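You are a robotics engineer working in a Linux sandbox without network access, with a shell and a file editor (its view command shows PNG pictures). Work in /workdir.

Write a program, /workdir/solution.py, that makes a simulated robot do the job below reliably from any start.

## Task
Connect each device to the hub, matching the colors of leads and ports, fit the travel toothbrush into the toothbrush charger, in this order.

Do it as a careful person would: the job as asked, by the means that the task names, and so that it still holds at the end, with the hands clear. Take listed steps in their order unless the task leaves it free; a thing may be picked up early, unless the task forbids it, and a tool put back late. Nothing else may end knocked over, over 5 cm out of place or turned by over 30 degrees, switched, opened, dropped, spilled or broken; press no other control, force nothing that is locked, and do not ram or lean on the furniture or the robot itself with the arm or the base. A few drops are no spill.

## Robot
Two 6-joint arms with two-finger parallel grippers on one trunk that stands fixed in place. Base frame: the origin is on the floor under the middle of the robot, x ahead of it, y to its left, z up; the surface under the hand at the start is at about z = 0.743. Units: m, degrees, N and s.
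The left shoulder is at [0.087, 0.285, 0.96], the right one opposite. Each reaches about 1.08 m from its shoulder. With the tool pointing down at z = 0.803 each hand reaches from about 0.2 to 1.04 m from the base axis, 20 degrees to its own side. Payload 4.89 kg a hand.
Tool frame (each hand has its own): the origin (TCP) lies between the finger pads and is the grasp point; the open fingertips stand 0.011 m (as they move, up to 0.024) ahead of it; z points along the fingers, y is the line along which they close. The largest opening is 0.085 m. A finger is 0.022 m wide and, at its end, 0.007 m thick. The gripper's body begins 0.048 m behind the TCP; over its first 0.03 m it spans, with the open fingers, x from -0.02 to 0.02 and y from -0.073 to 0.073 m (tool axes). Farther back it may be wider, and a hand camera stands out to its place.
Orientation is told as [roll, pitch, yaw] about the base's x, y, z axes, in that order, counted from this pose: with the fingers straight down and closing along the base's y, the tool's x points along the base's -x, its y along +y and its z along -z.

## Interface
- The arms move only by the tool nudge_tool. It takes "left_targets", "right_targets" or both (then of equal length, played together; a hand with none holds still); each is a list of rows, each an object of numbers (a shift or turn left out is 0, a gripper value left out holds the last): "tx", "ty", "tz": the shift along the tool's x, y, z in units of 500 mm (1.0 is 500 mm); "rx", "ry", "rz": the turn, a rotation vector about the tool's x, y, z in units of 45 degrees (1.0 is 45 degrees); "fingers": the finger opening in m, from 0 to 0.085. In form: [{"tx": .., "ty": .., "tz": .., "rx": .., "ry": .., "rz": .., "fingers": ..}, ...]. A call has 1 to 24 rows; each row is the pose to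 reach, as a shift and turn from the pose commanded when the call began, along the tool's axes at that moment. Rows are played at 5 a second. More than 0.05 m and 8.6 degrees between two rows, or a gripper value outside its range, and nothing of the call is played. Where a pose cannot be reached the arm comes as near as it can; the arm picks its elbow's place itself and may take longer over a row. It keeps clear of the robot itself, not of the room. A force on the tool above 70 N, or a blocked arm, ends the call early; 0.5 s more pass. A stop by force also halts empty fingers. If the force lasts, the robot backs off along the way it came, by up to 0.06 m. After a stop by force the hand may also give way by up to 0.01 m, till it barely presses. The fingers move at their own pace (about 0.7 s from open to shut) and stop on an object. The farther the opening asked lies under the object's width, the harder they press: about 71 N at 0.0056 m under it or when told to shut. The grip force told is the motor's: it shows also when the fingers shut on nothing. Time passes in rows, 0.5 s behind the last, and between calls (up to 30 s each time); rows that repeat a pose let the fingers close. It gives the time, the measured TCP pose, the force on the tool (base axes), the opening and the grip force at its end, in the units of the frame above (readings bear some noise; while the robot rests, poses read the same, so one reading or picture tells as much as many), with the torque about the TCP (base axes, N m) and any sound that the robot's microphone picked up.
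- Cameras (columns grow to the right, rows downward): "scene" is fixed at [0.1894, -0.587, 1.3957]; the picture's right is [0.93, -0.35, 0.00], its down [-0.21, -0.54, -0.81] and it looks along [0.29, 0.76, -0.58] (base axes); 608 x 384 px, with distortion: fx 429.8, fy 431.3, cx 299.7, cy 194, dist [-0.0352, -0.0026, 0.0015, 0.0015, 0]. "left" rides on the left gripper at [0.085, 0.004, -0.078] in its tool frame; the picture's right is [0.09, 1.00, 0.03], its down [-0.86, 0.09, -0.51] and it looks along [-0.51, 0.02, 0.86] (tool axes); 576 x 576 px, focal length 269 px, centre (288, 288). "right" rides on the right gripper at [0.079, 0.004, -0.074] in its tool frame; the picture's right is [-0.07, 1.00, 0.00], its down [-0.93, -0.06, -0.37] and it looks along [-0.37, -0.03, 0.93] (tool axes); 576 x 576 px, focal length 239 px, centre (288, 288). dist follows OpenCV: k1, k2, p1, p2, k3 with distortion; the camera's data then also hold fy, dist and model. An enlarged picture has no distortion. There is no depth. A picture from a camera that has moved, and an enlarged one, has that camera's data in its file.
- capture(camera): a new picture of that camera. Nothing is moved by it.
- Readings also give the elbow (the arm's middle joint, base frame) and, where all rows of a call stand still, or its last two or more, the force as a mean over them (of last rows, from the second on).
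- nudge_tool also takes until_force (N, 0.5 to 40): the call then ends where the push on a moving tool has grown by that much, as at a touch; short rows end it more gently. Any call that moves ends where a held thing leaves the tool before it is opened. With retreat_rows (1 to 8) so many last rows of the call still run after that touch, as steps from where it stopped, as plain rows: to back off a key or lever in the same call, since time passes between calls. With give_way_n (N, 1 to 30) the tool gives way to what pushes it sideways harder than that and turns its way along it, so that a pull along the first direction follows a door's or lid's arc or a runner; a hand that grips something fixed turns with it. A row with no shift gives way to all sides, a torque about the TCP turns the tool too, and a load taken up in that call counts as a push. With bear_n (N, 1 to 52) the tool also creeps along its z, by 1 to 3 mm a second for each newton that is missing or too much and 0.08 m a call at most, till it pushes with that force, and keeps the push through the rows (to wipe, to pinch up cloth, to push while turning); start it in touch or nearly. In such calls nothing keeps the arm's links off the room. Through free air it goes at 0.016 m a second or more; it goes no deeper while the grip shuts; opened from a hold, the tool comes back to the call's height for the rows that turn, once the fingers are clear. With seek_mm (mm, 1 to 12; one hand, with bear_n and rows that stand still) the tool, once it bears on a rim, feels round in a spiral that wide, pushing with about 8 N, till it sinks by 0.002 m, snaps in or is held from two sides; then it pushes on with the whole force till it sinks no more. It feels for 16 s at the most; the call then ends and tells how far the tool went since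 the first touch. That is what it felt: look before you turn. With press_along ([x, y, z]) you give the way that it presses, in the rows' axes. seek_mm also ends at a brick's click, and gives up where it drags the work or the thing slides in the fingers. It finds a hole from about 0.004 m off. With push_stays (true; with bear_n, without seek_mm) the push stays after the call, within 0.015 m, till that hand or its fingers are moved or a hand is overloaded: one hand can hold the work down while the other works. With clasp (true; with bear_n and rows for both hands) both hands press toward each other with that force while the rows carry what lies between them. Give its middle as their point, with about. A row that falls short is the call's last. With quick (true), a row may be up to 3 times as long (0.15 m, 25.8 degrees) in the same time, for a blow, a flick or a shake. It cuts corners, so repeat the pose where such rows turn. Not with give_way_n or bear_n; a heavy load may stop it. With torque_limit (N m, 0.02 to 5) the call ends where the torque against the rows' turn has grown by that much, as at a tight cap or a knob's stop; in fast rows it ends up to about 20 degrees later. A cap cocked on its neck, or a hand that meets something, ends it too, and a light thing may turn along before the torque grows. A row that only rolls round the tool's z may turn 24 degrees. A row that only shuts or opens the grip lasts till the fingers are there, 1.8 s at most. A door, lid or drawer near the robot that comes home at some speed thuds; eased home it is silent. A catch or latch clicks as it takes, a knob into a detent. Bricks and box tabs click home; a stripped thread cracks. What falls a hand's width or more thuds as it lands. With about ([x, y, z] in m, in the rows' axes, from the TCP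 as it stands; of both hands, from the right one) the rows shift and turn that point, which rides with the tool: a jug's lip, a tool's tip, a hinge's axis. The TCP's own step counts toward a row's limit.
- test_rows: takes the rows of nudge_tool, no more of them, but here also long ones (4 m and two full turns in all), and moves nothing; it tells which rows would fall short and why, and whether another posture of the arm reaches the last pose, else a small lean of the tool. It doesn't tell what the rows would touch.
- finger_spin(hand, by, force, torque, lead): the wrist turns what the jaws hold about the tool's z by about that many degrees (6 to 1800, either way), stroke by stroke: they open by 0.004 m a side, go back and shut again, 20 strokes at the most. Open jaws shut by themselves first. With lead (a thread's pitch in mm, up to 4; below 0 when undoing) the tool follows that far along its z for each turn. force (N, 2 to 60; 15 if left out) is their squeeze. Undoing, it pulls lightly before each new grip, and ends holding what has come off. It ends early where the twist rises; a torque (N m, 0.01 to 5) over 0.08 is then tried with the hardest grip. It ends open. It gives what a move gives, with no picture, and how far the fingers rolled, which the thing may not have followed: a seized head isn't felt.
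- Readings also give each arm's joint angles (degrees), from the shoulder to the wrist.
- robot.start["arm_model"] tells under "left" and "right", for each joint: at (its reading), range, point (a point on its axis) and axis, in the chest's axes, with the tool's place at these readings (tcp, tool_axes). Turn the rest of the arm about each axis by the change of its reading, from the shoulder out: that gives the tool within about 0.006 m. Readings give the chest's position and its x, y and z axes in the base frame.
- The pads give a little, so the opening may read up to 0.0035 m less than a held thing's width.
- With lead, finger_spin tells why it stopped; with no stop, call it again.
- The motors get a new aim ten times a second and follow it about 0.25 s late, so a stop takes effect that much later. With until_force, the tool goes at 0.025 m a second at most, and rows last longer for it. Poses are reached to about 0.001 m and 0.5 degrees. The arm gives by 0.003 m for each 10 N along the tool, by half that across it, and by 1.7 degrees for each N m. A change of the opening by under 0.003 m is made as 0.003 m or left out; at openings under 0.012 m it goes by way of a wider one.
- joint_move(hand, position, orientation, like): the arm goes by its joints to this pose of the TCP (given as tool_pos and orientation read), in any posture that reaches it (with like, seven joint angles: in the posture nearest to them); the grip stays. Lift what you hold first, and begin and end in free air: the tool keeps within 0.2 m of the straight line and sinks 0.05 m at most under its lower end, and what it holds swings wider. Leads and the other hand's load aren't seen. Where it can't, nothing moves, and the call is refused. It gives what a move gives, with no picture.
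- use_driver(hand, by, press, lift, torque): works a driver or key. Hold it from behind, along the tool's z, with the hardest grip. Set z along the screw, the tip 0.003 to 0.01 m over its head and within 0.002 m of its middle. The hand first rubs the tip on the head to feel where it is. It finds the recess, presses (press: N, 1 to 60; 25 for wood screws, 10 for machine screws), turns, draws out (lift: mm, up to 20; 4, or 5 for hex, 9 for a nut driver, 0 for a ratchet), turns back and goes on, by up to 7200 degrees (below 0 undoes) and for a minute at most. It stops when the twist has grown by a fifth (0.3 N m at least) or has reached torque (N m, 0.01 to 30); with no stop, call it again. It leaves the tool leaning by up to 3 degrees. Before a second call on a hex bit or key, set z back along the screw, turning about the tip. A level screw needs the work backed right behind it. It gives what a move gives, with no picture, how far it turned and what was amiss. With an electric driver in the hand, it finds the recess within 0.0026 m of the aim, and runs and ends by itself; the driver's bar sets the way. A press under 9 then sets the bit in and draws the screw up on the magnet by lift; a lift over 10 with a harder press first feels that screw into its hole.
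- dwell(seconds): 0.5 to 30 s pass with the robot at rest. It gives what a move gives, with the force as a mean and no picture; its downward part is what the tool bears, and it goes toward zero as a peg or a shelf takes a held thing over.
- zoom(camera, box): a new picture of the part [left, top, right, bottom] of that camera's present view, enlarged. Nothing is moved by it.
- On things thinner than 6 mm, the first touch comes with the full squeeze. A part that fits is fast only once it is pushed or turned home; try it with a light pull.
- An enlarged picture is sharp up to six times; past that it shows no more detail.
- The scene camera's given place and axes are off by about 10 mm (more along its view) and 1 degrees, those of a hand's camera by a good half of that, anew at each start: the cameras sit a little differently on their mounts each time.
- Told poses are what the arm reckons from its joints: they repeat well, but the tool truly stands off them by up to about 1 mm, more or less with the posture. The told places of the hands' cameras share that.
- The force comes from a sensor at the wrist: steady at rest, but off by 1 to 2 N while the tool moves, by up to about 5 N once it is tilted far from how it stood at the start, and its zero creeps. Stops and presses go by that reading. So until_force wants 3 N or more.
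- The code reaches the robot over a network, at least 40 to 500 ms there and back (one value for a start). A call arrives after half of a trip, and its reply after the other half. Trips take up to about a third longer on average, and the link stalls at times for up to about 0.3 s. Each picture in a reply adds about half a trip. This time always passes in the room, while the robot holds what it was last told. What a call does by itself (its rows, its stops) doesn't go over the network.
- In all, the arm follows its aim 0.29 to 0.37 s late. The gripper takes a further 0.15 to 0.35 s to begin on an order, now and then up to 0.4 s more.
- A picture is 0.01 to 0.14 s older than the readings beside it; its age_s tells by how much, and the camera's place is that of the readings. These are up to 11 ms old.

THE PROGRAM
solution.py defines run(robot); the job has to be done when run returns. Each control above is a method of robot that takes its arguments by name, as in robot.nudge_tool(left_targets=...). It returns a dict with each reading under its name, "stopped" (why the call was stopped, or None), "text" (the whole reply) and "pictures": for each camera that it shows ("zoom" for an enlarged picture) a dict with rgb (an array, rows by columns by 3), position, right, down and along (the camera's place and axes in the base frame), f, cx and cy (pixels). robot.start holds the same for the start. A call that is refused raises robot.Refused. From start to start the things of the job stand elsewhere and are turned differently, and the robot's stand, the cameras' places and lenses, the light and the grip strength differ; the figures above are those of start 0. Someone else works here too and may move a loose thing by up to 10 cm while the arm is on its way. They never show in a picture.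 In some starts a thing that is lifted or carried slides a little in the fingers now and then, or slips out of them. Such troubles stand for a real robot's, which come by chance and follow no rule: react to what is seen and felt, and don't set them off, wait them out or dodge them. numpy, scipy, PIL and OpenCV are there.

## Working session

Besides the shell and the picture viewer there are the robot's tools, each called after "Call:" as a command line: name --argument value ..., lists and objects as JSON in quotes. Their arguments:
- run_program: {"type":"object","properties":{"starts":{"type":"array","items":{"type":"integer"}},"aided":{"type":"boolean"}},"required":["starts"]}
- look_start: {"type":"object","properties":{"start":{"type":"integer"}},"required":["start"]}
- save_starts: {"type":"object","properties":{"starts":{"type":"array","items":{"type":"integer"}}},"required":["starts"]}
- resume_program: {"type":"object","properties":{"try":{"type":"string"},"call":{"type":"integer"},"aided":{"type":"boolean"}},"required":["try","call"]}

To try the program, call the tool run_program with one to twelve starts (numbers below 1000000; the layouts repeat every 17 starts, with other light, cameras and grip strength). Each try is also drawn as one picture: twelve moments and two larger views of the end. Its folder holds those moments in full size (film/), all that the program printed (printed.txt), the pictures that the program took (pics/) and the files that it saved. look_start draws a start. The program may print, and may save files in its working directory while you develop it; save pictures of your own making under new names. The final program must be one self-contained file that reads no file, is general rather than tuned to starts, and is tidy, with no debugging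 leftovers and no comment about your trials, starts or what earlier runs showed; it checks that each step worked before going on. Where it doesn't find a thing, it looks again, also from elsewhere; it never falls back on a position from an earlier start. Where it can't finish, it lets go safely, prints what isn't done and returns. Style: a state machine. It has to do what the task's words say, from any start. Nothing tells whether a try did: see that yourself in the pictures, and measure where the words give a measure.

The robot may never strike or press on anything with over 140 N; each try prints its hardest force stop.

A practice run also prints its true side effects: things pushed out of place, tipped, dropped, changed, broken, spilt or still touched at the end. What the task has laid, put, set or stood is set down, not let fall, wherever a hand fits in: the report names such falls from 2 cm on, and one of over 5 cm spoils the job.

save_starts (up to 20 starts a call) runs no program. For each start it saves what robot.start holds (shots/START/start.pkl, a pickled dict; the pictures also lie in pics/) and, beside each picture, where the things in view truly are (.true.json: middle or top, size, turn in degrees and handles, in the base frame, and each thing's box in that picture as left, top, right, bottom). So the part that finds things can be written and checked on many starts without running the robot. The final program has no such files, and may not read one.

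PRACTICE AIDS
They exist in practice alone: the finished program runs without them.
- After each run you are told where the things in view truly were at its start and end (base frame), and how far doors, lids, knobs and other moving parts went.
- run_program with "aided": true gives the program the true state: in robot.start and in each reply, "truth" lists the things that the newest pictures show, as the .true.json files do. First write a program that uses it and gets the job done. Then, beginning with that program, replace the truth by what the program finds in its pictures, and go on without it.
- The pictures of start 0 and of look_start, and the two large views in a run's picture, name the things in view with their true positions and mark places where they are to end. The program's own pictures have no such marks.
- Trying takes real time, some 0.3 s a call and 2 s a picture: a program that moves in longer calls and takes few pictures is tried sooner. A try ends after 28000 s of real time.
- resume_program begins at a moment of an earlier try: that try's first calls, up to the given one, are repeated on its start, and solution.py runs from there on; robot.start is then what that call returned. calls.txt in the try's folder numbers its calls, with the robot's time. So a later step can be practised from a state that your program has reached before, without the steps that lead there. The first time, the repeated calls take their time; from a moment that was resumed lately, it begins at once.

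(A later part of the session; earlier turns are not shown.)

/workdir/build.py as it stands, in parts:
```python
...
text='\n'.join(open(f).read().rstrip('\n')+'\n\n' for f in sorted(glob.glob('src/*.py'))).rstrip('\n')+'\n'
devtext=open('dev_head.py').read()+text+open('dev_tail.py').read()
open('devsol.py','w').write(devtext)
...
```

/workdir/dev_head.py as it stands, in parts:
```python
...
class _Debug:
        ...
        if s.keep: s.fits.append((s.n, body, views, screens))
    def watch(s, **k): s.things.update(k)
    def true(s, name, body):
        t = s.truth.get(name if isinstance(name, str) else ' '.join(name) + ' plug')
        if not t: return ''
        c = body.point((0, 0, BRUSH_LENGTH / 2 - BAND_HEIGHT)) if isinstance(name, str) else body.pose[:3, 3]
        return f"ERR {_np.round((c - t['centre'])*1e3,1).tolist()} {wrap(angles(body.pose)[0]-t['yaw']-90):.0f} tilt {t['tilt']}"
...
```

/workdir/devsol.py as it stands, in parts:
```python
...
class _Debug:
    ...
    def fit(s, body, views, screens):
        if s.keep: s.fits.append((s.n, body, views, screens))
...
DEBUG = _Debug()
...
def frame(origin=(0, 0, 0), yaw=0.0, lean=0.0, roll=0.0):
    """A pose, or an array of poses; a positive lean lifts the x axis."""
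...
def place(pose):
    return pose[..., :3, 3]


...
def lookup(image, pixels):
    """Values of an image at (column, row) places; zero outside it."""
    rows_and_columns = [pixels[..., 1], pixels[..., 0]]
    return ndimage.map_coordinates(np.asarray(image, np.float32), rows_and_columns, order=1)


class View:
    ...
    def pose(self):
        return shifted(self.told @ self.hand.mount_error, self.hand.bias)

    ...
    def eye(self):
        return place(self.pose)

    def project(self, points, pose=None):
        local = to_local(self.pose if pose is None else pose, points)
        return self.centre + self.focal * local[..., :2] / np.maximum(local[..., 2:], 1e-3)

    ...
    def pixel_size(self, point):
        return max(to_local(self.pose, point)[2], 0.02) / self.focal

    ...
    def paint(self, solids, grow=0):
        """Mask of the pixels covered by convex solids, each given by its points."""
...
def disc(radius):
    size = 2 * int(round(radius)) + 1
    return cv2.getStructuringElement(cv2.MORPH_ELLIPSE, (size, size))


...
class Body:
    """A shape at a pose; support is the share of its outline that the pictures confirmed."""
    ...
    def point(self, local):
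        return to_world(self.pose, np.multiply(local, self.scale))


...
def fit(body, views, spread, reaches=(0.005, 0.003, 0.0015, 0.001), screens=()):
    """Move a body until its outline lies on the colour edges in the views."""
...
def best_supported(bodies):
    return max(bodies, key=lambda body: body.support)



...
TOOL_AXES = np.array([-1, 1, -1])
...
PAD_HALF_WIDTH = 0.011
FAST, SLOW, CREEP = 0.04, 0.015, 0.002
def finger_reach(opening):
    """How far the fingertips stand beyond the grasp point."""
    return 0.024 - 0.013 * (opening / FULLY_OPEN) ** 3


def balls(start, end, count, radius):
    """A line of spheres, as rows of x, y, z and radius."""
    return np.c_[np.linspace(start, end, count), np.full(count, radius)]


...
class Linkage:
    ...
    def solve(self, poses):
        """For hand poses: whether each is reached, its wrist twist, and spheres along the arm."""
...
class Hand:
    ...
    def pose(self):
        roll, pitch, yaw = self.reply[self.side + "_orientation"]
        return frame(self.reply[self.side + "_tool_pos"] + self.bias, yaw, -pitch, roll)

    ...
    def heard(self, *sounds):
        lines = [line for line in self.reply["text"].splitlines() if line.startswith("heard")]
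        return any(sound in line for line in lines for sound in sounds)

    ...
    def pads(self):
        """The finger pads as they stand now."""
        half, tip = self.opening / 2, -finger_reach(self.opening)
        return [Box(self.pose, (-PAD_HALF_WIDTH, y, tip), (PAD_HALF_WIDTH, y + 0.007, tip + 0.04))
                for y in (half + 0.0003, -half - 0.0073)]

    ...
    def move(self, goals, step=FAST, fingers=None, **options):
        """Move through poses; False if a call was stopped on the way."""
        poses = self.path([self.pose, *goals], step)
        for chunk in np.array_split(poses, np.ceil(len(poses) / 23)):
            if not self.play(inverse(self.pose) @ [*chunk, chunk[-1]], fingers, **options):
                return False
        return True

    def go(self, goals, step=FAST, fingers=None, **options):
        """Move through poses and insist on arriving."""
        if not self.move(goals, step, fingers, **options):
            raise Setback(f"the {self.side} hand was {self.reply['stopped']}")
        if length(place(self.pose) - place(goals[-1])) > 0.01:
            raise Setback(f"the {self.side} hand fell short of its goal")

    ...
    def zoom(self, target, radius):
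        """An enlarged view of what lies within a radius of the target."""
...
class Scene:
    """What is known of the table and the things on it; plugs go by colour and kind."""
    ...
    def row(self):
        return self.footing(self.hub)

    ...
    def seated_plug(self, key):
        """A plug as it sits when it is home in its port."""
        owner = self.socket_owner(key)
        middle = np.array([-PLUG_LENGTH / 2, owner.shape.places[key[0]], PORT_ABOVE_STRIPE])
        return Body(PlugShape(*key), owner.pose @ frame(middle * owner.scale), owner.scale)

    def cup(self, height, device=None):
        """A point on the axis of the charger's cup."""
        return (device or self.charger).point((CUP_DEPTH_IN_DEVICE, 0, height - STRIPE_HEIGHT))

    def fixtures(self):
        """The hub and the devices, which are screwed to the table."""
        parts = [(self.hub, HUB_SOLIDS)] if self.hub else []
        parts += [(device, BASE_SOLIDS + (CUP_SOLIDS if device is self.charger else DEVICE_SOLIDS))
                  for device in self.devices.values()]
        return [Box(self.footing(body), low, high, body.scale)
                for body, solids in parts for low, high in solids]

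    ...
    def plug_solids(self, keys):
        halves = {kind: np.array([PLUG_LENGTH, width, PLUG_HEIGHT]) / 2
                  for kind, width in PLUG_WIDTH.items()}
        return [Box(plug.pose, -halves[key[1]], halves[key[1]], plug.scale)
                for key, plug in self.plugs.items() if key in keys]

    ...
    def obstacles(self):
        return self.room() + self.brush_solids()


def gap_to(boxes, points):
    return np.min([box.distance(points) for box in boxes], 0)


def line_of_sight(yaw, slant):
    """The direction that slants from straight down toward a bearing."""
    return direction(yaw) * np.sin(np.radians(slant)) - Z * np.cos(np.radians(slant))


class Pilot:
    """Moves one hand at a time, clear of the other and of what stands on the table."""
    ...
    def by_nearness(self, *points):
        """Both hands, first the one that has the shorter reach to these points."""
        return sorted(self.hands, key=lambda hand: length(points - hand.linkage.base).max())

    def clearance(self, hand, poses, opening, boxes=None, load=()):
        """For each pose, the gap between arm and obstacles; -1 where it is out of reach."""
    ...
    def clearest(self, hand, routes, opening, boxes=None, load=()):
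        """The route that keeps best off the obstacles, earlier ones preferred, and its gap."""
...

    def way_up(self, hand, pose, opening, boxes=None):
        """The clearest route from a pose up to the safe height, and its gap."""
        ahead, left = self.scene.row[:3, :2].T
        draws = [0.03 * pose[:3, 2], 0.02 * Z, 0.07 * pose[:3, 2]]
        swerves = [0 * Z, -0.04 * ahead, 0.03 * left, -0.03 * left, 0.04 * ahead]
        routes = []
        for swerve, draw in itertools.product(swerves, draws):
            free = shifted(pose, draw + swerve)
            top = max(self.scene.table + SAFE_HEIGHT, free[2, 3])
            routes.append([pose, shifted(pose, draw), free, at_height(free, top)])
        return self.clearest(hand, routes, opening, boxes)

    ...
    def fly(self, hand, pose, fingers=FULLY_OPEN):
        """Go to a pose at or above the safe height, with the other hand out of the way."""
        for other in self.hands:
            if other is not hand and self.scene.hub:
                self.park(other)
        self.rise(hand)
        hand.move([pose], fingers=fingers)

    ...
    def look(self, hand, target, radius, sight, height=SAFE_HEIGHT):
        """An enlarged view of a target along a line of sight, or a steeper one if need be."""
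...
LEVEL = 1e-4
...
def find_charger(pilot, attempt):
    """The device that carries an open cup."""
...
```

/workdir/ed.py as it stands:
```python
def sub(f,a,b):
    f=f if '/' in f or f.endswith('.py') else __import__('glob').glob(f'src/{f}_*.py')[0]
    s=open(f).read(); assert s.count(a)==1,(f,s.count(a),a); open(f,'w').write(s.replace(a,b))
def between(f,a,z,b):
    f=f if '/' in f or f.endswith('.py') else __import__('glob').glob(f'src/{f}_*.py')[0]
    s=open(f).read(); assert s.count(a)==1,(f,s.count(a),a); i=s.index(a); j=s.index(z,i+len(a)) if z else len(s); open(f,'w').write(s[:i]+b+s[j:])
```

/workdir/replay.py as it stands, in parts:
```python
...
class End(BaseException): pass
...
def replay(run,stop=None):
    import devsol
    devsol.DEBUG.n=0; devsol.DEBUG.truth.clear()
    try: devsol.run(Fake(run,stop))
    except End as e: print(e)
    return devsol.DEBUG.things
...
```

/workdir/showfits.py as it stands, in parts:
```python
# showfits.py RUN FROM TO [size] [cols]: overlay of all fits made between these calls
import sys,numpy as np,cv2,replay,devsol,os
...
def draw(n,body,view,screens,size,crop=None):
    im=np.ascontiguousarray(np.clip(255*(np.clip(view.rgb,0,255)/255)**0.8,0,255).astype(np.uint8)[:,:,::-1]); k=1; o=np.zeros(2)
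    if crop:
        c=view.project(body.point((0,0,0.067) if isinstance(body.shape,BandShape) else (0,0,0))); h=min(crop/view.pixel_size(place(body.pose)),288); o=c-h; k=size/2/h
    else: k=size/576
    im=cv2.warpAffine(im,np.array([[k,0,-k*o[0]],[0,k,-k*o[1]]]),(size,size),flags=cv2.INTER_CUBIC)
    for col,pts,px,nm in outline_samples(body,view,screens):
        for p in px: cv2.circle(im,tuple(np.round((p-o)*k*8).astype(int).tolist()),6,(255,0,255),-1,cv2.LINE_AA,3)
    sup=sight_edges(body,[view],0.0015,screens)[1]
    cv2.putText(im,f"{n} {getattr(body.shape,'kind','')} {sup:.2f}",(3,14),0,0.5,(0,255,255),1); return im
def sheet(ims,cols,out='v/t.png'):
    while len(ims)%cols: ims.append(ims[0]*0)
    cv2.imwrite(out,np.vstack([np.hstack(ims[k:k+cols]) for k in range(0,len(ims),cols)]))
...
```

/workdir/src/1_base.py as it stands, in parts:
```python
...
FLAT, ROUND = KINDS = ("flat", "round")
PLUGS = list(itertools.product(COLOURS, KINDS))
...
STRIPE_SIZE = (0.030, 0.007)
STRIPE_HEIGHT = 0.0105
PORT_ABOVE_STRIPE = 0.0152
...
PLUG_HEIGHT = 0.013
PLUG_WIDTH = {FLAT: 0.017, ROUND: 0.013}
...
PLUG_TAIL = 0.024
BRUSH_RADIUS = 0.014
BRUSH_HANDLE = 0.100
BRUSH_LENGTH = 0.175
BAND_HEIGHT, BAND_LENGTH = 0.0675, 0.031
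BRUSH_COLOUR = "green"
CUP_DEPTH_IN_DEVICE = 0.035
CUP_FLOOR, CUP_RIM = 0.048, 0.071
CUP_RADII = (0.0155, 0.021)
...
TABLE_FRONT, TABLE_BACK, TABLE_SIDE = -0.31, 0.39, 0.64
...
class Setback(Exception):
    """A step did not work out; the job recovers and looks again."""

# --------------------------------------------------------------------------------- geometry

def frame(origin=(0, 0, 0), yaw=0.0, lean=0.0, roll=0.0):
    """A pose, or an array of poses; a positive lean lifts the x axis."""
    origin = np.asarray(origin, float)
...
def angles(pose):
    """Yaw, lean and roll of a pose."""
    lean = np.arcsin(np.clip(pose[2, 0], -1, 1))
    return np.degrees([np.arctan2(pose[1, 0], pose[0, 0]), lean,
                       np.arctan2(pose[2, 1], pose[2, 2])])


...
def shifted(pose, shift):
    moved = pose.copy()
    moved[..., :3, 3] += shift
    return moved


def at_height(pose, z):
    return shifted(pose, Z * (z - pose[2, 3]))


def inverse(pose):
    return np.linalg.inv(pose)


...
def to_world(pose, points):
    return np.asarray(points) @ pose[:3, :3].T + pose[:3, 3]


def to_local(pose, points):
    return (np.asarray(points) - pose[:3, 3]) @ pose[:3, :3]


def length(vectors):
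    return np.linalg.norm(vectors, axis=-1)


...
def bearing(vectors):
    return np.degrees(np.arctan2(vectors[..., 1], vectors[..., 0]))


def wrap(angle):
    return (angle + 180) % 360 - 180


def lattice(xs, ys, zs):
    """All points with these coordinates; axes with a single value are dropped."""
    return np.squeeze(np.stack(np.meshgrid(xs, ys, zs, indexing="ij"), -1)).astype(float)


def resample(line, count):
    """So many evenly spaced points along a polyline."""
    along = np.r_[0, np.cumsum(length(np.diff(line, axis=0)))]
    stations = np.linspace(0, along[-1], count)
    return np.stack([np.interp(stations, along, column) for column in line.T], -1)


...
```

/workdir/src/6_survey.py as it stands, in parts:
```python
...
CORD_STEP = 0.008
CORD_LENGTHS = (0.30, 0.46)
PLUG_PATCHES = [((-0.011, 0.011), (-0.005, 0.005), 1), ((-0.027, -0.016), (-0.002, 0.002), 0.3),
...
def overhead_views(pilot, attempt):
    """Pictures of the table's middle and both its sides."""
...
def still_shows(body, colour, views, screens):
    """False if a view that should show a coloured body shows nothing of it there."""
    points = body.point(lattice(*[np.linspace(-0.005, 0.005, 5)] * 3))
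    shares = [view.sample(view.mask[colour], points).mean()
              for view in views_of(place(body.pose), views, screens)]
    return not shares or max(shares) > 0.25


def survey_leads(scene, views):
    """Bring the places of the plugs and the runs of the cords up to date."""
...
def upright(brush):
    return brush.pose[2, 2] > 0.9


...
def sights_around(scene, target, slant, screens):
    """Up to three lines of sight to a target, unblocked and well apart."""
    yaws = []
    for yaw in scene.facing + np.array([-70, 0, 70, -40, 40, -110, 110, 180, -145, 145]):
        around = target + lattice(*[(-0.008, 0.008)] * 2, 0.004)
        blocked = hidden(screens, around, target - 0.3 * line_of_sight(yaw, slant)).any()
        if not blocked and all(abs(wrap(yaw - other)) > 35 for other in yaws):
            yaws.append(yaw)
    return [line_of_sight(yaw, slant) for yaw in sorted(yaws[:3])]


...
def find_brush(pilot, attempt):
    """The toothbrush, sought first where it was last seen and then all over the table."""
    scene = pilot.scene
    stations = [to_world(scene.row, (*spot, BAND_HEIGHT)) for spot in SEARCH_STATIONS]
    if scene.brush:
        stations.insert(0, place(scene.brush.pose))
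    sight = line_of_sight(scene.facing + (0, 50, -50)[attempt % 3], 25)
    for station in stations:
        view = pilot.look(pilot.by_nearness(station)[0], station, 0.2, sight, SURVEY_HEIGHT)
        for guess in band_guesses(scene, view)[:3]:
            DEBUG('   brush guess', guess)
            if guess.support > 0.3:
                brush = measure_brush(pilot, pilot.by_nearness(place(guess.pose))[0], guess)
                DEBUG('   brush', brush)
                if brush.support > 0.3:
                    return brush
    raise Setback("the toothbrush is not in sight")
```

```bash
cd /workdir && cat > t4.py <<'EOF'
import replay,devsol
from devsol import *
from scipy.optimize import minimize
from showfits import draw,sheet
sets=[]; DEBUG.out=open('/dev/null','w')
class Done(BaseException): pass
for run in ('011_start34','011_start39','011_start46','011_start41'):
    def hook(b,vs,s):
        if isinstance(b.shape,BandShape) and len(vs)>1: sets.append((b,vs,s,DEBUG.things['scene'])); raise replay.End('ok')
    DEBUG.fit=hook; replay.replay(run)
DEBUG.fit=lambda *a:0
def fits(x):
    devsol.BRUSH_RADIUS=x[0]/1e3; devsol.BAND_LENGTH=x[1]/1e3
    return [fit(Body(b.shape,frame(place(b.pose)),sc.charger.scale),vs,(.005,.005,.005,LEVEL,LEVEL,LEVEL,LEVEL),(0.003,0.0015),s) for b,vs,s,sc in sets]
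o=minimize(lambda x:-np.mean([f.support for f in fits(x)]),[14,31],method='Nelder-Mead',options=dict(maxfev=40)); print(o.x,o.fun)
F=fits(o.x)
for f,(b,vs,s,sc) in zip(F,sets): DEBUG.out=None; DEBUG(f,(f.pose[2,3]-sc.table)/f.scale*1e3)
sheet([draw(0,f,v,s,300,0.045) for f,(b,vs,s,sc) in list(zip(F,sets))[:2] for v in vs],6)
EOF
python3 t4.py
```

```text
ok
ok
ok
ok
[14.52848072 29.88848443] -0.8450001721478031
[80 128s] <[618.4, -185.5, 808.6] ylr [0.0, -0.0, 0.0] sc 0.920 sup 0.85> 70.48
[80 128s] <[611.7, -359.1, 809.4] ylr [0.0, 0.0, -0.0] sc 0.962 sup 0.87> 70.44
[80 128s] <[643.9, -68.6, 820.5] ylr [0.0, -0.0, -0.0] sc 1.015 sup 0.84> 71.13
[80 128s] <[743.9, -375.1, 801.1] ylr [0.0, -0.0, -0.0] sc 0.962 sup 0.82> 71.7
```

View /workdir/v/t.png

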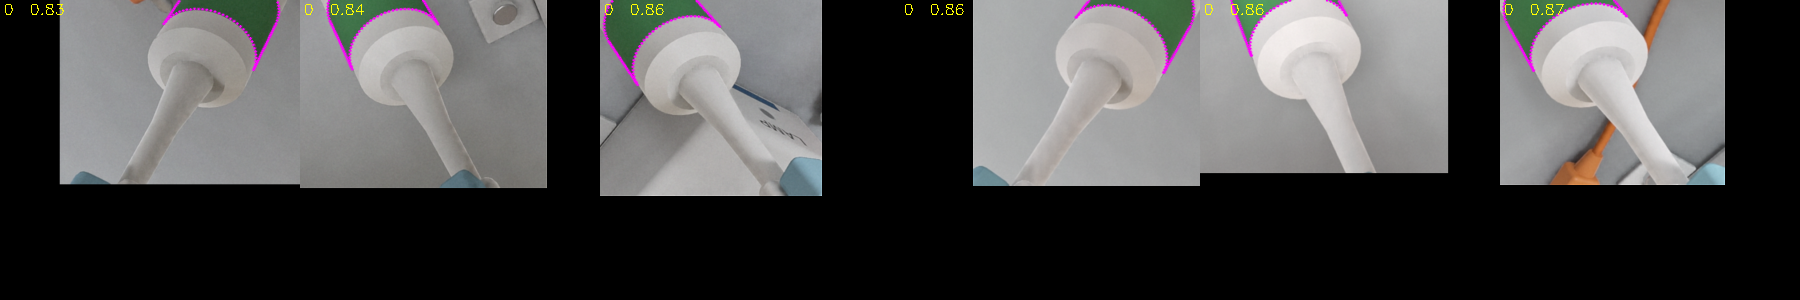

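```bash
cd /workdir && python3 - <<'EOF'
from ed import *
sub('1',"BAND_HEIGHT, BAND_LENGTH = 0.0675, 0.031","BAND_HEIGHT, BAND_LENGTH = 0.071, 0.030")
sub('1',"BRUSH_RADIUS = 0.014\n","BRUSH_RADIUS = 0.0144\n")
sub('1',"STRIPE_HEIGHT = 0.0105","STRIPE_HEIGHT = 0.0108")
sub('1',"CUP_DEPTH_IN_DEVICE = 0.035","CUP_DEPTH_IN_DEVICE = 0.036")
sub('1',"CUP_FLOOR, CUP_RIM = 0.048, 0.071","CUP_FLOOR, CUP_RIM = 0.049, 0.071")
sub('showfits.py',"body.point((0,0,0.067) if isinstance(body.shape,BandShape) else (0,0,0))","place(body.pose)")
sub('6',"[-70, 0, 70, -40, 40, -110, 110, 180, -145, 145]","[-105, 0, 105, -65, 65, -38, 38, 180, -145, 145]")
sub('6',"guess.support > 0.3","guess.support > 0.45")
sub('6',"brush.support > 0.3","brush.support > 0.55")
sub('6',"CORD_LENGTHS = (0.30, 0.46)","CORD_LENGTHS = (0.33, 0.48)")
between('4',"    def way_up(","        swerves =",'''    def way_up(self, hand, pose, opening, first=0.03):
        """The clearest route from a pose up to the safe height, and its gap."""
        ahead, left = self.scene.row[:3, :2].T
        draws = [first * pose[:3, 2], first * Z, (first + 0.04) * pose[:3, 2]]
''')
sub('4',"return self.clearest(hand, routes, opening, boxes)","return self.clearest(hand, routes, opening)")
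EOF
cat >> src/6_survey.py <<'EOF'

def inspect_plug(pilot, hand, key):
    """A loose plug as measured from close by, and the points taken up by leads around it."""
    scene = pilot.scene
    guess = scene.plugs[key]
    screens = scene.obstacles() + scene.plug_solids(scene.seated)
    views = [pilot.look(hand, place(guess.pose), 0.06, sight)
             for sight in sights_around(scene, place(guess.pose), 27, screens)]
    level = frame(place(guess.pose), angles(guess.pose)[0])
    lyings = [level, level @ frame(0.002 * Z, roll=90 if key[1] == FLAT else 45)]
    spread = (0.004, 0.004, 0.003, 12, 8, 8, 0.005)
    plug = best_supported([fit(replace(guess, pose=pose), views, spread, screens=screens)
                           for pose in lyings])
    DEBUG('inspect', key, plug, DEBUG.true(key, plug))
    if plug.support < 0.45:
        raise Setback(f"the {name_of(key)} is not where it was seen")
    return plug, clutter_around(plug, views, scene.table)


def clutter_around(plug, views, table):
    """Points near a plug that the views agree to be part of a cord or of another plug."""
    level = frame((*place(plug.pose)[:2], table), angles(plug.pose)[0])
    local = lattice(np.arange(-0.06, 0.045, 0.001), np.arange(-0.036, 0.036, 0.001),
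                    np.arange(0.0015, 0.04, 0.0012)).reshape(-1, 3)
    past_tail = -local[:, 0] - PLUG_TAIL * plug.scale
    own_cord = ((past_tail > -0.003) & (np.abs(local[:, 1]) < 0.003 + 0.35 * past_tail)
                & (local[:, 2] < plug.point(-X * PLUG_TAIL)[2] - table + 0.004))
    points = to_world(level, local[~own_cord])
    on_plug, votes = 0, []
    for view in views:
        size = view.pixel_size(place(plug.pose))
        pixels = view.project(points)
        outline = view.paint([plug.point(solid) for solid in plug.shape.solids], 0.001 / size)
        on_plug = on_plug + lookup(outline, pixels)
        votes.append([lookup(cv2.erode(mask.astype(np.uint8), disc(0.0007 / size)), pixels) > 0.5
                      for mask in view.mask.values()])
    votes, most = np.array(votes), min(2, len(views))
    return points[votes.any(1).all(0) & (votes.sum(0).max(0) >= most) & (on_plug < most - 0.5)]


def measure_seated_plug(scene, key, views):
    """A plug in its port, which may stand out of it by some millimetres."""
    home = scene.seated_plug(key)
    return best_supported([
        fit(replace(home, pose=home.pose @ frame(-X * out)), views,
            (0.003, 0.002, 0.0003, 1, 2, 3, 0.005), (0.003, 0.0015, 0.001))
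        for out in (0, 0.005)])

EOF
cat >> src/1_base.py <<'EOF'
EOF
python3 - <<'EOF'
from ed import *
sub('1','''

# --------------------------------------------------------------------------------- geometry
''','''

def name_of(key):
    return "{} {} plug".format(*key)


def partner_of(key):
    return key[0], ROUND if key[1] == FLAT else FLAT


# --------------------------------------------------------------------------------- geometry
''')
EOF
cat > src/7_plan.py <<'EOF'
# ------------------------------------------------------------------------ planning the order

CORD_LINKS = 20
CORD_STIFFNESS = 0.12
PLUG_DRAG = 4.0
CARRY_HEIGHT = 0.052
CARRY_DEPTH = -0.075
STANDOFF = 0.015


def carry_route(scene, start, goal, height=CARRY_HEIGHT):
    """Poses that lift a plug, draw it away from the row, carry it along and set it at a goal."""
    route = [start]
    for end in (start, goal):
        depth, side, _ = to_local(scene.row, place(end))
        raised = frame((*place(end)[:2], scene.table + height), angles(end)[0])
        clear = shifted(raised, scene.row[:3, 0] * min(CARRY_DEPTH - depth, 0))
        route += [raised, clear] if end is start else [clear, raised]
    return route + [goal]


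def lead_chain(scene, colour):
    """A lead as a chain of points in the complex plane, from its flat plug to its round one."""
    first, last = (place(scene.plugs[colour, kind].pose) for kind in KINDS)
    points = np.vstack([first, resample(scene.cords[colour], CORD_LINKS - 1), last])
    return points[:, 0] + 1j * points[:, 1]


def drag_chain(chain, route, anchored):
    """Where a springy chain comes to lie on the table once its first link has followed a route."""
    links = np.abs(np.diff(chain))
    headings = np.unwrap(np.angle(np.diff(chain)))
    bending = np.diff(np.eye(len(links)), axis=0)
    bending = CORD_STIFFNESS * bending.T @ bending
    friction = np.clip((np.arange(len(links)) - 2) / 3, 0.02, 1)
    friction[-2:] = 1e3 if anchored else PLUG_DRAG
    corners = np.array([(*place(pose)[:2], np.radians(angles(pose)[0])) for pose in route])
    metric = np.array([1, 1, 0.05])
    steps = 2 + int(length(np.diff(corners * metric, axis=0)).sum() / 0.008)
    first_heading = headings[0] - corners[0, 2]
    for x, y, yaw in resample(corners * metric, steps) / metric:
        headings[0] = first_heading + yaw
        for _ in range(6):
            spans = links * np.exp(1j * headings)
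            slips = x + 1j * y + np.cumsum(spans) - chain[1:]
            slope = np.tri(len(links)) * 1j * spans
            weighted = slope.conj().T * friction / (np.abs(slips) + 2e-4)
            gradient = (weighted @ slips).real + bending @ headings
            curvature = (weighted @ slope).real + bending
            headings[1:] -= np.clip(np.linalg.solve(curvature[1:, 1:], gradient[1:]), -0.3, 0.3)
        chain = x + 1j * y + np.r_[0, np.cumsum(links * np.exp(1j * headings))]
    return chain


class Planner:
    """Orders the loose plugs so that few of them end up under a cord before their turn."""

    def __init__(self, scene):
        self.scene = scene
        self.chain_after = functools.cache(self.chain_after)
        self.best_order = functools.cache(self.best_order)

    def plug_pose(self, chain, kind):
        middle, tail = chain[:2] if kind == FLAT else chain[:-3:-1]
        return frame((middle.real, middle.imag, self.scene.table), np.angle(middle - tail, deg=True))

    def chain_after(self, colour, kinds):
        """The foreseen run of a lead after these of its plugs went in, in this order."""
        if not kinds:
            return lead_chain(self.scene, colour)
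        key, chain = (colour, kinds[-1]), self.chain_after(colour, kinds[:-1])
        route = carry_route(self.scene, self.plug_pose(chain, key[1]),
                            self.scene.seated_plug(key).pose)
        way = 1 if key[1] == FLAT else -1
        anchored = len(kinds) > 1 or partner_of(key) in self.scene.seated
        return drag_chain(chain[::way], route, anchored)[::way]

    def risk(self, key, history):
        """How awkward a plug will be to pick up, given what has gone in on each lead."""
        pose = self.plug_pose(self.chain_after(key[0], history[key[0]]), key[1])
        depth = to_local(self.scene.row, place(pose))[0]
        risk = 0.6 * expit((abs(wrap(angles(pose)[0] - self.scene.facing)) - 115) / 15)
        if history[key[0]]:
            risk += expit((depth + 0.03) / 0.012) + 3 * expit((TABLE_FRONT + 0.03 - depth) / 0.012)
        for colour, kinds in history.items():
            chain = self.chain_after(colour, kinds)
            if colour == key[0]:
                chain = chain[4:] if key[1] == FLAT else chain[:-4]
            line = resample(np.c_[chain.real, chain.imag], 80)
            gap = length(line - place(pose)[:2]).min()
            if kinds or history[key[0]]:
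                risk += expit((0.025 - gap) / 0.012)
            else:
                risk += 0.4 * expit((0.024 - gap) / 0.004)
        return risk

    def best_order(self, done):
        """The least summed risk of the plugs that are still to do, and their order."""
        history = dict(zip(self.scene.cords, done))
        options = []
        for key in self.scene.loose:
            if key[0] in history and key[1] not in history[key[0]]:
                later = {**history, key[0]: history[key[0]] + key[1:]}
                risk, order = self.best_order(tuple(later.values()))
                options.append((risk + self.risk(key, history), [key] + order))
        return min(options, default=(0.0, []))

    def ranking(self):
        """The plugs that could go next, each with the risk of beginning with it."""
        history = {colour: () for colour in self.scene.cords}
        ranks = {key: 5.0 for key in self.scene.loose if key in self.scene.plugs}
        for key in ranks:
            if key[0] in history:
                later = {**history, key[0]: key[1:]}
                ranks[key] = self.risk(key, history) + self.best_order(tuple(later.values()))[0]
        return ranks


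def brush_margin(scene, points):
    """How far a toothbrush at these points would stand outside the room that the leads need."""
    points = np.reshape(points, (-1, 3))[:, :2]
    margins = [np.ones(len(points))]
    for key in scene.loose:
        ends = np.array([place(plug.pose) for plug in (scene.seated_plug(key), scene.plugs.get(key))
                         if plug])
        margins.append(cKDTree(ends[:, :2]).query(points)[0] - 0.1)
        swept = np.vstack([ends, scene.cords.get(key[0], ends)])[:, :2]
        hull = cv2.convexHull(swept.astype(np.float32))
        margins.append([-cv2.pointPolygonTest(hull, tuple(point), True) - 0.04 for point in points])
    return np.min(margins, 0)

EOF
cat > src/8_handle.py <<'EOF'
# --------------------------------------------------------------------------------- handling

TUG_LIMIT = 5.0
PUSH_FORCES = (30.0, 40.0)
HARDEST_PUSH = 52.0
# Ways to take a plug, each with what speaks against it: the hand's lean, the fingertips' place
# along the plug, their height over its underside, their play at each side, and a half turn.
PLUG_GRIPS = [
    {25: 0, 15: 1, 35: 1.5, 5: 2, 45: 4, -15: 5},
    {0: 0, -0.003: 0.5, 0.002: 1, -0.006: 2.5, 0.008: 3, -0.014: 4, 0.015: 5, -0.027: 6},
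    {0.0015: 0, 0.0032: 1, 0.005: 2.5},
    {0.006: 0, 0.003: 1},
    {0: 0, 180: 2},
]
DETOUR_COST = 8


@dataclass
class Grip:
    """How a hand takes a body; a direct grip also serves to put the body where it belongs."""
    hand: Hand
    body: Body
    relation: np.ndarray
    width: float
    opening: float
    direct: bool
    cost: float

    @property
    def holds(self):
        return self.width - 0.004 < self.hand.opening < self.width + 0.002

    @property
    def held(self):
        return replace(self.body, pose=self.hand.pose @ inverse(self.relation))


def finger_contacts(pose, opening, clutter):
    """How much clutter the fingers would meet as they come down and close."""
    x, y, z = np.abs(to_local(pose, clutter) + Z * 0.1).T
    above_tips = z - 0.1 + finger_reach(0)
    thickness = np.where(above_tips < 0.006, 0.007, 0.014)
    depth = np.min([PAD_HALF_WIDTH - x, opening / 2 + thickness - y, above_tips], 0)
    return np.clip((depth + 0.0015) / 0.003, 0, 1).sum()


def plug_grips(pilot, hand, key, plug, clutter):
    """The grips on a loose plug that are in reach and clear of the fixtures."""
    table = np.array([[*(value for value, _ in choice), sum(cost for _, cost in choice)]
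                      for choice in itertools.product(*(ways.items() for ways in PLUG_GRIPS))])
    lean, along, lift, play, turn, cost = table.T
    yaw, tilt, roll = angles(plug.pose)
    on_edge = key[1] == FLAT and abs(roll) > 45
    width, height = np.roll([PLUG_WIDTH[key[1]], PLUG_HEIGHT], on_edge) * plug.scale
    lying = frame(place(plug.pose), yaw, tilt)
    underside = max(lying[2, 3] - height / 2, pilot.scene.table)
    tips = to_world(lying, along[:, None] * X)
    tips[:, 2] = underside + lift + PAD_HALF_WIDTH * np.abs(np.sin(np.radians(lean)))
    poses = frame(tips, yaw + turn, lean) @ frame(Z * finger_reach(0))
    relations = inverse(lying) @ poses
    at_port = pilot.scene.seated_plug(key).pose @ relations
    direct = (pilot.clearance(hand, at_port, width) > 0.001) & (along > -0.01) & (not on_edge)
    grips = []
    for side_play in PLUG_GRIPS[3]:
        opening = width + 2 * side_play
        clear = (play == side_play) & (pilot.clearance(hand, poses, opening) > 0.0015)
        for i in np.flatnonzero(clear):
            total = (cost[i] + DETOUR_COST * (not direct[i])
                     + 1.5 * np.sqrt(finger_contacts(poses[i], opening, clutter)))
            grips.append(Grip(hand, replace(plug, pose=lying @ frame(roll=90 * on_edge)),
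                              frame(roll=-90 * on_edge) @ relations[i],
                              width if along[i] > -PLUG_TAIL else 0.0075, opening, direct[i], total))
    return grips


def brush_poses(scene, foot, yaws):
    """Upright poses of the toothbrush on a point, turned by these angles against the row."""
    return frame(foot + Z * BAND_HEIGHT * scene.brush.scale, scene.facing + yaws)


def cup_poses(pilot, hand, relation):
    """Poses of the toothbrush in its cup that a hand can bring it to, the best first."""
    scene, yaws = pilot.scene, np.arange(-75, 76, 15)
    poses = brush_poses(scene, scene.cup(CUP_FLOOR), yaws)
    gaps = np.min([pilot.clearance(hand, shifted(poses, Z * lift) @ relation, 0.06, scene.room())
                   for lift in (0, 0.05)], 0)
    return [poses[i] for i in np.argsort(np.abs(yaws) - 3e3 * np.minimum(gaps, 0.025))
            if gaps[i] > 0.004]


def brush_grips(pilot, hand):
    """The grips on the toothbrush's band, slanting toward its foot, that are in reach and clear."""
    scene = pilot.scene
    brush, grips = scene.brush, []
    width = 2 * BRUSH_RADIUS * brush.scale
    boxes = scene.room() + scene.plug_solids(scene.plugs)
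    if upright(brush):
        turns = np.arange(-135, 136, 15)
        poses = frame(place(brush.pose), scene.facing + turns)
    else:
        turns, poses = [0], frame(place(brush.pose), [bearing(brush.pose[:3, 2])], -90)
    for lean, play in itertools.product((52, 42, 62), (0.014, 0.005)):
        relation = frame(lean=lean) @ frame(Z * 0.011)
        direct = bool(cup_poses(pilot, hand, relation))
        gaps = pilot.clearance(hand, poses @ relation, width + 2 * play, boxes)
        for turn, pose, gap in zip(turns, poses, gaps):
            if gap > 0.002:
                cost = (abs(turn) / 60 + abs(lean - 52) / 10 + (play < 0.01)
                        + 300 * max(0.015 - gap, 0) + DETOUR_COST * (not direct))
                grips.append(Grip(hand, replace(brush, pose=pose), relation, width,
                                  width + 2 * play, direct, cost))
    return grips


def take(pilot, grips, approach):
    """Take a body by the best grip that can be reached, if it is still there on arrival."""
    for grip in sorted(grips, key=lambda grip: grip.cost)[:40]:
        hand, pose = grip.hand, grip.body.pose @ grip.relation
        route, gap = pilot.way_up(hand, pose, grip.opening, approach)
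        if gap > 0.001:
            break
    else:
        raise Setback("there is no room for a grip")
    DEBUG('grip', hand.side, grip.relation, 'open', grip.opening, 'direct', grip.direct, 'cost', grip.cost, 'gap', gap)
    pilot.fly(hand, route[-1], grip.opening)
    hand.go(route[-2:0:-1], 2 * SLOW)
    view = hand.zoom(place(grip.body.pose), 0.04)
    seen = fit(grip.body, [view], (0.002, 0.002, 0.001, 5, 2, 2, 0.005), screens=hand.pads())
    DEBUG('hover', inverse(grip.body.pose) @ seen.pose, seen.support)
    if seen.support < 0.3 or length(place(seen.pose) - place(grip.body.pose)) > 0.004:
        raise Setback("the thing has been moved")
    if not hand.move([pose], 2 * CREEP, until_force=TUG_LIMIT):
        if length(place(hand.pose) - place(pose)) > 0.003:
            raise Setback("the fingers met something on their way down")
    hand.grip(0.0)
    DEBUG('closed', hand.opening, 'for', grip.width, 'force', hand.force, inverse(pose) @ hand.pose)
    if not grip.holds:
        hand.grip(grip.opening)
        raise Setback("the fingers did not close on the thing alone")
    centred = (inverse(pose) @ hand.pose)[:3, 3] * (1, 0, 1)
    return replace(grip, relation=grip.relation @ frame(centred))


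def carry(grip, poses, step=SLOW):
    """Move a held body through poses; stops where it snags or slips away."""
    grip.hand.go([pose @ grip.relation for pose in poses], step, until_force=TUG_LIMIT)
    if not grip.holds:
        raise Setback("the thing slipped out of the fingers")


def carry_plug(pilot, grip, goal, height):
    """Carry a plug to a pose by the clearest of some routes, farther from the row or higher."""
    scene, hand = pilot.scene, grip.hand
    routes = []
    for rise, back in itertools.product((0, 0.05, 0.19), (0, 0.04)):
        route = carry_route(scene, grip.held.pose, goal, min(height + rise, 0.25))
        drawn = [shifted(pose, -back * scene.row[:3, 0]) for pose in route[1:-1]]
        routes.append([pose @ grip.relation for pose in (route[0], *drawn, goal)])
    route, gap = pilot.clearest(hand, routes, hand.opening)
    DEBUG('carry route', [i for i, r in enumerate(routes) if r is route], 'gap', gap)
    if gap < 0:
        raise Setback("there is no clear way for the plug")
    carry(grip, [pose @ inverse(grip.relation) for pose in route[1:]])


def regauge(grip, spread):
    """The grip as the hand's camera now sees it, for the body may have slid in the fingers."""
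    hand, expected = grip.hand, grip.held
    seen = fit(expected, [hand.zoom(place(expected.pose), 0.04)], spread,
               (0.008, 0.005, 0.003, 0.0015, 0.001), hand.pads())
    DEBUG('regauge', inverse(expected.pose) @ seen.pose, seen.support)
    if seen.support < 0.3:
        raise Setback("the thing has shifted too far in the fingers")
    return replace(grip, relation=inverse(seen.pose) @ hand.pose)


def push_home(grip, home, way):
    """Push a held body along a way into its seat; True once it has snapped in or is that deep."""
    hand, goal = grip.hand, home @ grip.relation

    def arrived():
        DEBUG('   pushed', to_local(home, place(grip.held.pose)) * 1e3, hand.force)
        return hand.heard("snap", "click") or (place(goal) - place(hand.pose)) @ way < 0.001

    def press(**options):
        along = way @ hand.pose[:3, :3] * TOOL_AXES
        hand.play([np.eye(4)] * 8, press_along=along.tolist(), **options)

    hand.move([shifted(goal, 0.014 * way)], 0.0013, until_force=PUSH_FORCES[0])
    if arrived():
        return True
    if (place(goal) - place(hand.pose)) @ way > 0.007:
        press(bear_n=PUSH_FORCES[1], seek_mm=6)
        if arrived():
            return True
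    press(bear_n=HARDEST_PUSH)
    return arrived()


def let_go(pilot, grip, retreat):
    hand = grip.hand
    hand.grip(grip.opening)
    hand.go(pilot.way_up(hand, hand.pose, grip.opening, retreat)[0][1:], 2 * SLOW)


def free_plug_spot(pilot, grip, key):
    """A pose on a bare part of the table from which a plug can be taken to its port."""
    scene = pilot.scene
    spots = lattice(np.arange(-0.22, -0.07, 0.02), np.arange(-0.44, 0.45, 0.02), PLUG_HEIGHT / 2)
    poses = scene.row @ frame(spots.reshape(-1, 3))
    usual = frame(lean=25) @ frame(Z * finger_reach(0))
    onward = [pilot.clearance(hand, at_port_and_spots @ usual, 0.03) > 0.001 for hand in pilot.hands
              for at_port_and_spots in [np.vstack([scene.seated_plug(key).pose[None], poses])]]
    usable = np.any([reach[0] & reach[1:] for reach in onward], 0)
    usable &= pilot.clearance(grip.hand, poses @ grip.relation, grip.opening) > 0.01
    taken = [line for colour, line in scene.cords.items() if colour != key[0]]
    taken += [place(plug.pose) for plug in scene.plugs.values()]
    room = cKDTree(np.vstack(taken)[:, :2]).query(place(poses)[:, :2])[0]
    partner = scene.plugs.get(partner_of(key), grip.body)
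    cost = (length(place(poses) - place(grip.body.pose)) + 8 * np.maximum(0.045 - room, 0)
            + 5 * np.maximum(length(place(poses) - place(partner.pose)) - 0.3, 0))
    if not usable.any():
        raise Setback("there is no free spot for the plug")
    return poses[np.where(usable, cost, np.inf).argmin()]


def set_down(grip, pose):
    """Lower a held body until it rests, a little below a pose at the most."""
    grip.hand.move([shifted(pose, -0.004 * Z) @ grip.relation], CREEP / 2, until_force=3.5)


def carry_brush(pilot, grip, goal):
    """Carry the toothbrush upright to just over a pose, as low as its way allows."""
    scene, hand, start = pilot.scene, grip.hand, grip.held.pose
    ends = to_local(grip.relation, np.outer([0.014, BRUSH_LENGTH], Z) - Z * BAND_HEIGHT)
    load = balls(*ends * grip.body.scale, 12, 0.019)
    over = shifted(goal, Z * 0.035)
    routes = []
    for lift in (0.05, 0.095, 0.23):
        height = scene.table + BAND_HEIGHT * grip.body.scale + lift
        raised = at_height(start, height)
        righted = frame(place(raised), angles(hand.pose)[0] if upright(grip.body) else angles(goal)[0])
        route = (start, raised, righted, at_height(over, max(height, over[2, 3])), over)
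        routes.append([pose @ grip.relation for pose in route])
    route, gap = pilot.clearest(hand, routes, hand.opening, scene.room(), load)
    DEBUG('brush route', [i for i, r in enumerate(routes) if r is route], 'gap', gap)
    if gap < -0.004:
        raise Setback("there is no clear way for the toothbrush")
    carry(grip, [pose @ inverse(grip.relation) for pose in route[1:]])
    return regauge(grip, (0.001, 0.0003, 0.005, 0.3, 2, LEVEL, 0.003))


def free_brush_spot(pilot, grip):
    """An upright pose out of the leads' way from which the toothbrush can go to its cup."""
    scene = pilot.scene
    spots = lattice(np.arange(-0.2, 0.26, 0.03), np.arange(-0.51, 0.52, 0.03), 0).reshape(-1, 3)
    feet = to_world(scene.row, spots)
    cords = cKDTree(np.vstack([*scene.cords.values(), place(scene.row)])[:, :2])
    feet = feet[(brush_margin(scene, feet) > 0.04) & (gap_to(scene.fixtures(), feet) > 0.08)
                & (cords.query(feet[:, :2])[0] > 0.04)]
    poses = np.concatenate([brush_poses(scene, feet, yaw) for yaw in (0, -40, 40)])
    reach = {hand: pilot.clearance(hand, poses @ grip.relation, 0.06, scene.room()) > 0.02
             for hand in pilot.hands}
    onward = [reach[hand] for hand in pilot.hands if cup_poses(pilot, hand, grip.relation)]
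    usable = reach[grip.hand] & np.any(onward, 0)
    if not usable.any():
        raise Setback("there is no free spot for the toothbrush")
    return poses[np.where(usable, length(place(poses) - place(grip.body.pose)), np.inf).argmin()]

EOF
cat > src/9_job.py <<'EOF'
# ---------------------------------------------------------------------------- state machine

MOST_TRIES = 7
MOST_STEPS = 160
SEATED_GAP = 0.0015


class State(Enum):
    FIND_HUB = auto()
    CALIBRATE = auto()
    FIND_DEVICES = auto()
    FIND_BRUSH = auto()
    SURVEY = auto()
    CHOOSE = auto()
    PICK_PLUG = auto()
    INSERT_PLUG = auto()
    LAY_PLUG = auto()
    CHECK_PORTS = auto()
    RESEAT_PLUG = auto()
    PICK_BRUSH = auto()
    PARK_BRUSH = auto()
    SEAT_BRUSH = auto()
    RECOVER = auto()
    FINISH = auto()
    DONE = auto()


class Job:
    """Each state is a method of the same name that does a step, checks it and names the next."""

    def __init__(self, robot):
        self.robot = robot
        self.scene = Scene()
        self.pilot = Pilot(robot, self.scene)
        self.setbacks = Counter()
        self.picks = Counter()
        self.failed_state = None
        self.key = None
        self.grip = None
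        self.ports_checked = False

    def run(self):
        state = State.FIND_HUB
        for step in itertools.count():
            if state is State.DONE:
                return
            if step == MOST_STEPS:
                state = State.FINISH
            DEBUG('==', state.name, self.key if 'PLUG' in state.name else '')
            try:
                state = getattr(self, state.name.lower())()
            except (Setback, self.robot.Refused) as setback:
                print(f"{state.name}: {setback}")
                DEBUG('!! SETBACK', state.name, setback)
                if state is State.FINISH:
                    return
                self.setbacks[state] += 1
                self.failed_state = state
                state = State.RECOVER if self.setbacks[state] < MOST_TRIES else State.FINISH

    def find_hub(self):
        self.scene.hub = None
        tries = self.setbacks[State.FIND_HUB] + self.setbacks[State.CALIBRATE]
        self.scene.hub = find_hub(self.pilot, tries)
        return State.CALIBRATE

    def calibrate(self):
        first, second = self.pilot.hands
        self.scene.hub = calibrate(self.pilot, first)
        second.bias += place(self.scene.hub.pose) - place(calibrate(self.pilot, second).pose)
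        DEBUG('hub', self.scene.hub, 'bias', second.bias * 1e3)
        if length(second.bias) > 0.006:
            raise Setback("the two hands disagree about the hub")
        return State.FIND_DEVICES

    def find_devices(self):
        find_devices(self.pilot, self.setbacks[State.FIND_DEVICES])
        self.scene.charger = find_charger(self.pilot, self.setbacks[State.FIND_DEVICES])
        return State.FIND_BRUSH

    def find_brush(self):
        self.scene.brush = find_brush(self.pilot, self.setbacks[State.FIND_BRUSH])
        DEBUG('brush', DEBUG.true('travel toothbrush', self.scene.brush))
        return State.SURVEY

    def survey(self):
        scene = self.scene
        views = overhead_views(self.pilot, self.setbacks[State.CHOOSE])
        if not still_shows(scene.brush, BRUSH_COLOUR, views, scene.fixtures()):
            return State.FIND_BRUSH
        survey_leads(scene, views)
        DEBUG.survey(scene, views)
        return State.CHOOSE

    def choose(self):
        scene = self.scene
        if not scene.loose:
            return State.CHECK_PORTS
        if brush_margin(scene, place(scene.brush.pose))[0] < 0 and self.picks["brush"] < 3:
            return State.PICK_BRUSH
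        ranks = {key: risk + 0.4 * self.picks[key] for key, risk in Planner(scene).ranking().items()
                 if self.picks[key] < MOST_TRIES}
        DEBUG('ranks', ranks)
        if not ranks:
            raise Setback("no loose plug can be found and taken")
        self.key = min(ranks, key=ranks.get)
        return State.PICK_PLUG

    def pick_plug(self):
        scene, key = self.scene, self.key
        self.picks[key] += 1
        hands = self.pilot.by_nearness(place(scene.plugs[key].pose),
                                       place(scene.seated_plug(key).pose))
        plug, clutter = inspect_plug(self.pilot, hands[0], key)
        DEBUG.watch(plug=plug, clutter=clutter)
        grips = [replace(grip, cost=grip.cost + 2 * rank) for rank, hand in enumerate(hands)
                 for grip in plug_grips(self.pilot, hand, key, plug, clutter)]
        self.grip = take(self.pilot, grips, 0.03)
        return State.INSERT_PLUG if self.grip.direct else State.LAY_PLUG

    def insert_plug(self):
        scene, key = self.scene, self.key
        home = scene.seated_plug(key).pose
        before = home @ frame(-X * STANDOFF)
        carry_plug(self.pilot, self.grip, before, CARRY_HEIGHT)
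        self.grip = regauge(self.grip, (0.001, 0.0002, 0.001, 0.3, 1.5, 0.3, 0.003))
        carry(self.grip, [before], CREEP)
        if not push_home(self.grip, home, home[:3, 0]):
            raise Setback(f"the {name_of(key)} did not go home")
        hand = self.grip.hand
        self.release(0.03)
        gap = self.port_gap(key, hand)
        if gap is not None:
            scene.seated.add(key)
        return State.SURVEY

    def port_gap(self, key, hand):
        """How far a plug stands out of its port; None if it is not in it."""
        home = self.scene.seated_plug(key).pose
        view = self.pilot.look(hand, place(home), 0.05, line_of_sight(self.scene.facing, 12))
        plug = measure_seated_plug(self.scene, key, [view])
        DEBUG('port', key, inverse(home) @ plug.pose, plug.support, 'home', DEBUG.true(key, self.scene.seated_plug(key)))
        self.scene.plugs[key] = plug
        return -to_local(home, place(plug.pose))[0] if plug.support > 0.35 else None

    def lay_plug(self):
        spot = free_plug_spot(self.pilot, self.grip, self.key)
        carry_plug(self.pilot, self.grip, shifted(spot, 0.01 * Z), CARRY_HEIGHT)
        set_down(self.grip, spot)
        self.release(0.03)
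        return State.SURVEY

    def check_ports(self):
        scene = self.scene
        for key in sorted(PLUGS, key=lambda key: -scene.seated_plug(key).pose[1, 3]):
            gap = self.port_gap(key, self.pilot.by_nearness(place(scene.plugs[key].pose))[0])
            if gap is None:
                scene.seated.discard(key)
                raise Setback(f"the {name_of(key)} is not in its port")
        self.ports_checked = True
        return State.FINISH if self.brush_is_home() else State.PICK_BRUSH

    def pick_brush(self):
        scene = self.scene
        self.picks["brush"] += 1
        hands = self.pilot.by_nearness(place(scene.brush.pose))
        grips = [replace(grip, cost=grip.cost + 2 * rank) for rank, hand in enumerate(hands)
                 for grip in brush_grips(self.pilot, hand)]
        self.grip = take(self.pilot, grips, 0.07)
        return State.SEAT_BRUSH if self.grip.direct and not scene.loose else State.PARK_BRUSH

    def park_brush(self):
        spot = free_brush_spot(self.pilot, self.grip)
        self.grip = carry_brush(self.pilot, self.grip, spot)
        carry(self.grip, [shifted(spot, 0.008 * Z)])
        set_down(self.grip, spot)
        self.scene.brush = replace(self.scene.brush, pose=spot)
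        self.release(0.07)
        return State.FIND_BRUSH

    def seat_brush(self):
        home = cup_poses(self.pilot, self.grip.hand, self.grip.relation)[0]
        self.grip = carry_brush(self.pilot, self.grip, home)
        carry(self.grip, [shifted(home, Z * (CUP_RIM - CUP_FLOOR + 0.005))], CREEP)
        set_down(self.grip, home)
        DEBUG('   lowered', to_local(home, place(self.grip.held.pose)) * 1e3, self.grip.hand.force)
        if not push_home(self.grip, home, -Z):
            raise Setback("the toothbrush did not go into its charger")
        self.scene.brush = replace(self.scene.brush, pose=home)
        self.release(0.07)
        return State.FIND_BRUSH

    def brush_is_home(self):
        brush = self.scene.brush
        if brush is None:
            return False
        miss = brush.point(-Z * BAND_HEIGHT) - self.scene.cup(CUP_FLOOR)
        DEBUG('brush miss', miss * 1e3)
        return length(miss[:2]) < 0.008 and abs(miss[2]) < 0.003

    def release(self, retreat):
        grip, self.grip = self.grip, None
        let_go(self.pilot, grip, retreat)

    def recover(self):
        if self.grip and self.grip.holds:
            if self.failed_state is State.INSERT_PLUG:
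                self.grip.hand.move([self.grip.held.pose @ frame(-X * STANDOFF) @ self.grip.relation], CREEP)
                return State.LAY_PLUG
            if self.failed_state is State.SEAT_BRUSH:
                return State.PARK_BRUSH
        if self.grip:
            self.release(0.03)
        if self.failed_state in (State.FIND_HUB, State.CALIBRATE):
            return State.FIND_HUB
        return State.FIND_BRUSH if self.scene.charger else State.FIND_DEVICES

    def finish(self):
        for key in self.scene.loose:
            print(f"Not done: the {name_of(key)} is not in its port.")
        if not self.brush_is_home():
            print("Not done: the toothbrush is not in its charger.")
        for hand in self.pilot.hands:
            self.pilot.rise(hand)
        return State.DONE


def run(robot):
    Job(robot).run()
EOF
python3 - <<'EOF'
from ed import *
sub('dev_head.py',"    def watch(s,","""    def survey(s, scene, views):
        s('survey', {k[0][0] + k[1][0]: (round(p.support, 2), s.true(k, p)[4:].replace(' tilt 90', '')) for k, p in scene.plugs.items() if k not in scene.seated}, 'missing', [k for k in PLUGS if k not in scene.plugs], {c[0]: round(float(length(_np.diff(l, axis=0)).sum()), 2) for c, l in scene.cords.items()})
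    def watch(s,""")
EOF
python3 build.py dev; cat >> t3.py <<'EOF'
t=time.time(); P=Planner(sc); DEBUG(P.ranking(),P.best_order(((),(),())),time.time()-t)
DEBUG(brush_margin(sc,place(sc.brush.pose)))
for key in [('orange','round'),('blue','flat')]:
    plug=sc.plugs[key]; t=time.time(); cl=clutter_around(plug,vs[:1],sc.table)
    for h in p.hands:
        G=sorted(plug_grips(p,h,key,plug,cl[:0]),key=lambda g:g.cost); g=G[0]; DEBUG(len(cl),len(G),g.relation,g.cost,g.direct,p.way_up(h,g.body.pose@g.relation,g.opening)[1],time.time()-t)
DEBUG(free_plug_spot(p,g,key))
for h in p.hands:
    G=sorted(brush_grips(p,h),key=lambda g:g.cost)
    if G: g=G[0]; DEBUG(len(G),g.body,g.cost,g.direct,p.way_up(h,g.body.pose@g.relation,g.opening,0.07)[1],cup_poses(p,h,g.relation)[0],free_brush_spot(p,g))
EOF
python3 t3.py | tail -9
```

```text
1850 lines
[0 0s] {(orange flat): 0.3428, (orange round): 0.7392, (green flat): 1.093, (green round): 0.4122, (blue flat): 0.5642, (blue round): 0.342} (0.342 ((blue round) (orange flat) (blue flat) (green flat) (green round) (orange round))) 0.2049
[0 0s] [0.0828]
[0 0s] 3861 288 [-10.3, 0.0, 21.6] ylr [0.0, 25.4, -0.0] 0 True 0.06982 0.6332
[0 0s] 3861 576 [-10.3, 0.0, 21.6] ylr [0.0, 25.4, -0.0] 0 True 0.05131 1.177
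[0 0s] 1657 576 [-9.8, 0.0, 22.2] ylr [-0.0, 24.1, -0.0] 0 True 0.06382 0.575
[0 0s] 1657 576 [-9.8, 0.0, 22.2] ylr [-0.0, 24.1, -0.0] 0 True 0.07948 1.096
[0 0s] [387.3, 219.1, 737.1] ylr [2.5, 0.0, 0.0]
[0 0s] 14 <[687.9, -239.4, 798.6] ylr [-117.5, -0.0, 0.0] sc 0.952 sup 0.50> 2 True 0.009119 [582.5, 242.6, 845.7] ylr [2.5, 0.0, 0.0] [639.7, -290.4, 798.2] ylr [-37.5, -0.0, 0.0]
[0 0s] 82 <[687.9, -239.4, 798.6] ylr [17.5, 0.0, 0.0] sc 0.952 sup 0.50> 0.25 True 0.01041 [582.5, 242.6, 845.7] ylr [2.5, 0.0, 0.0] [697.1, -227.8, 798.2] ylr [42.5, 0.0, 0.0]
```

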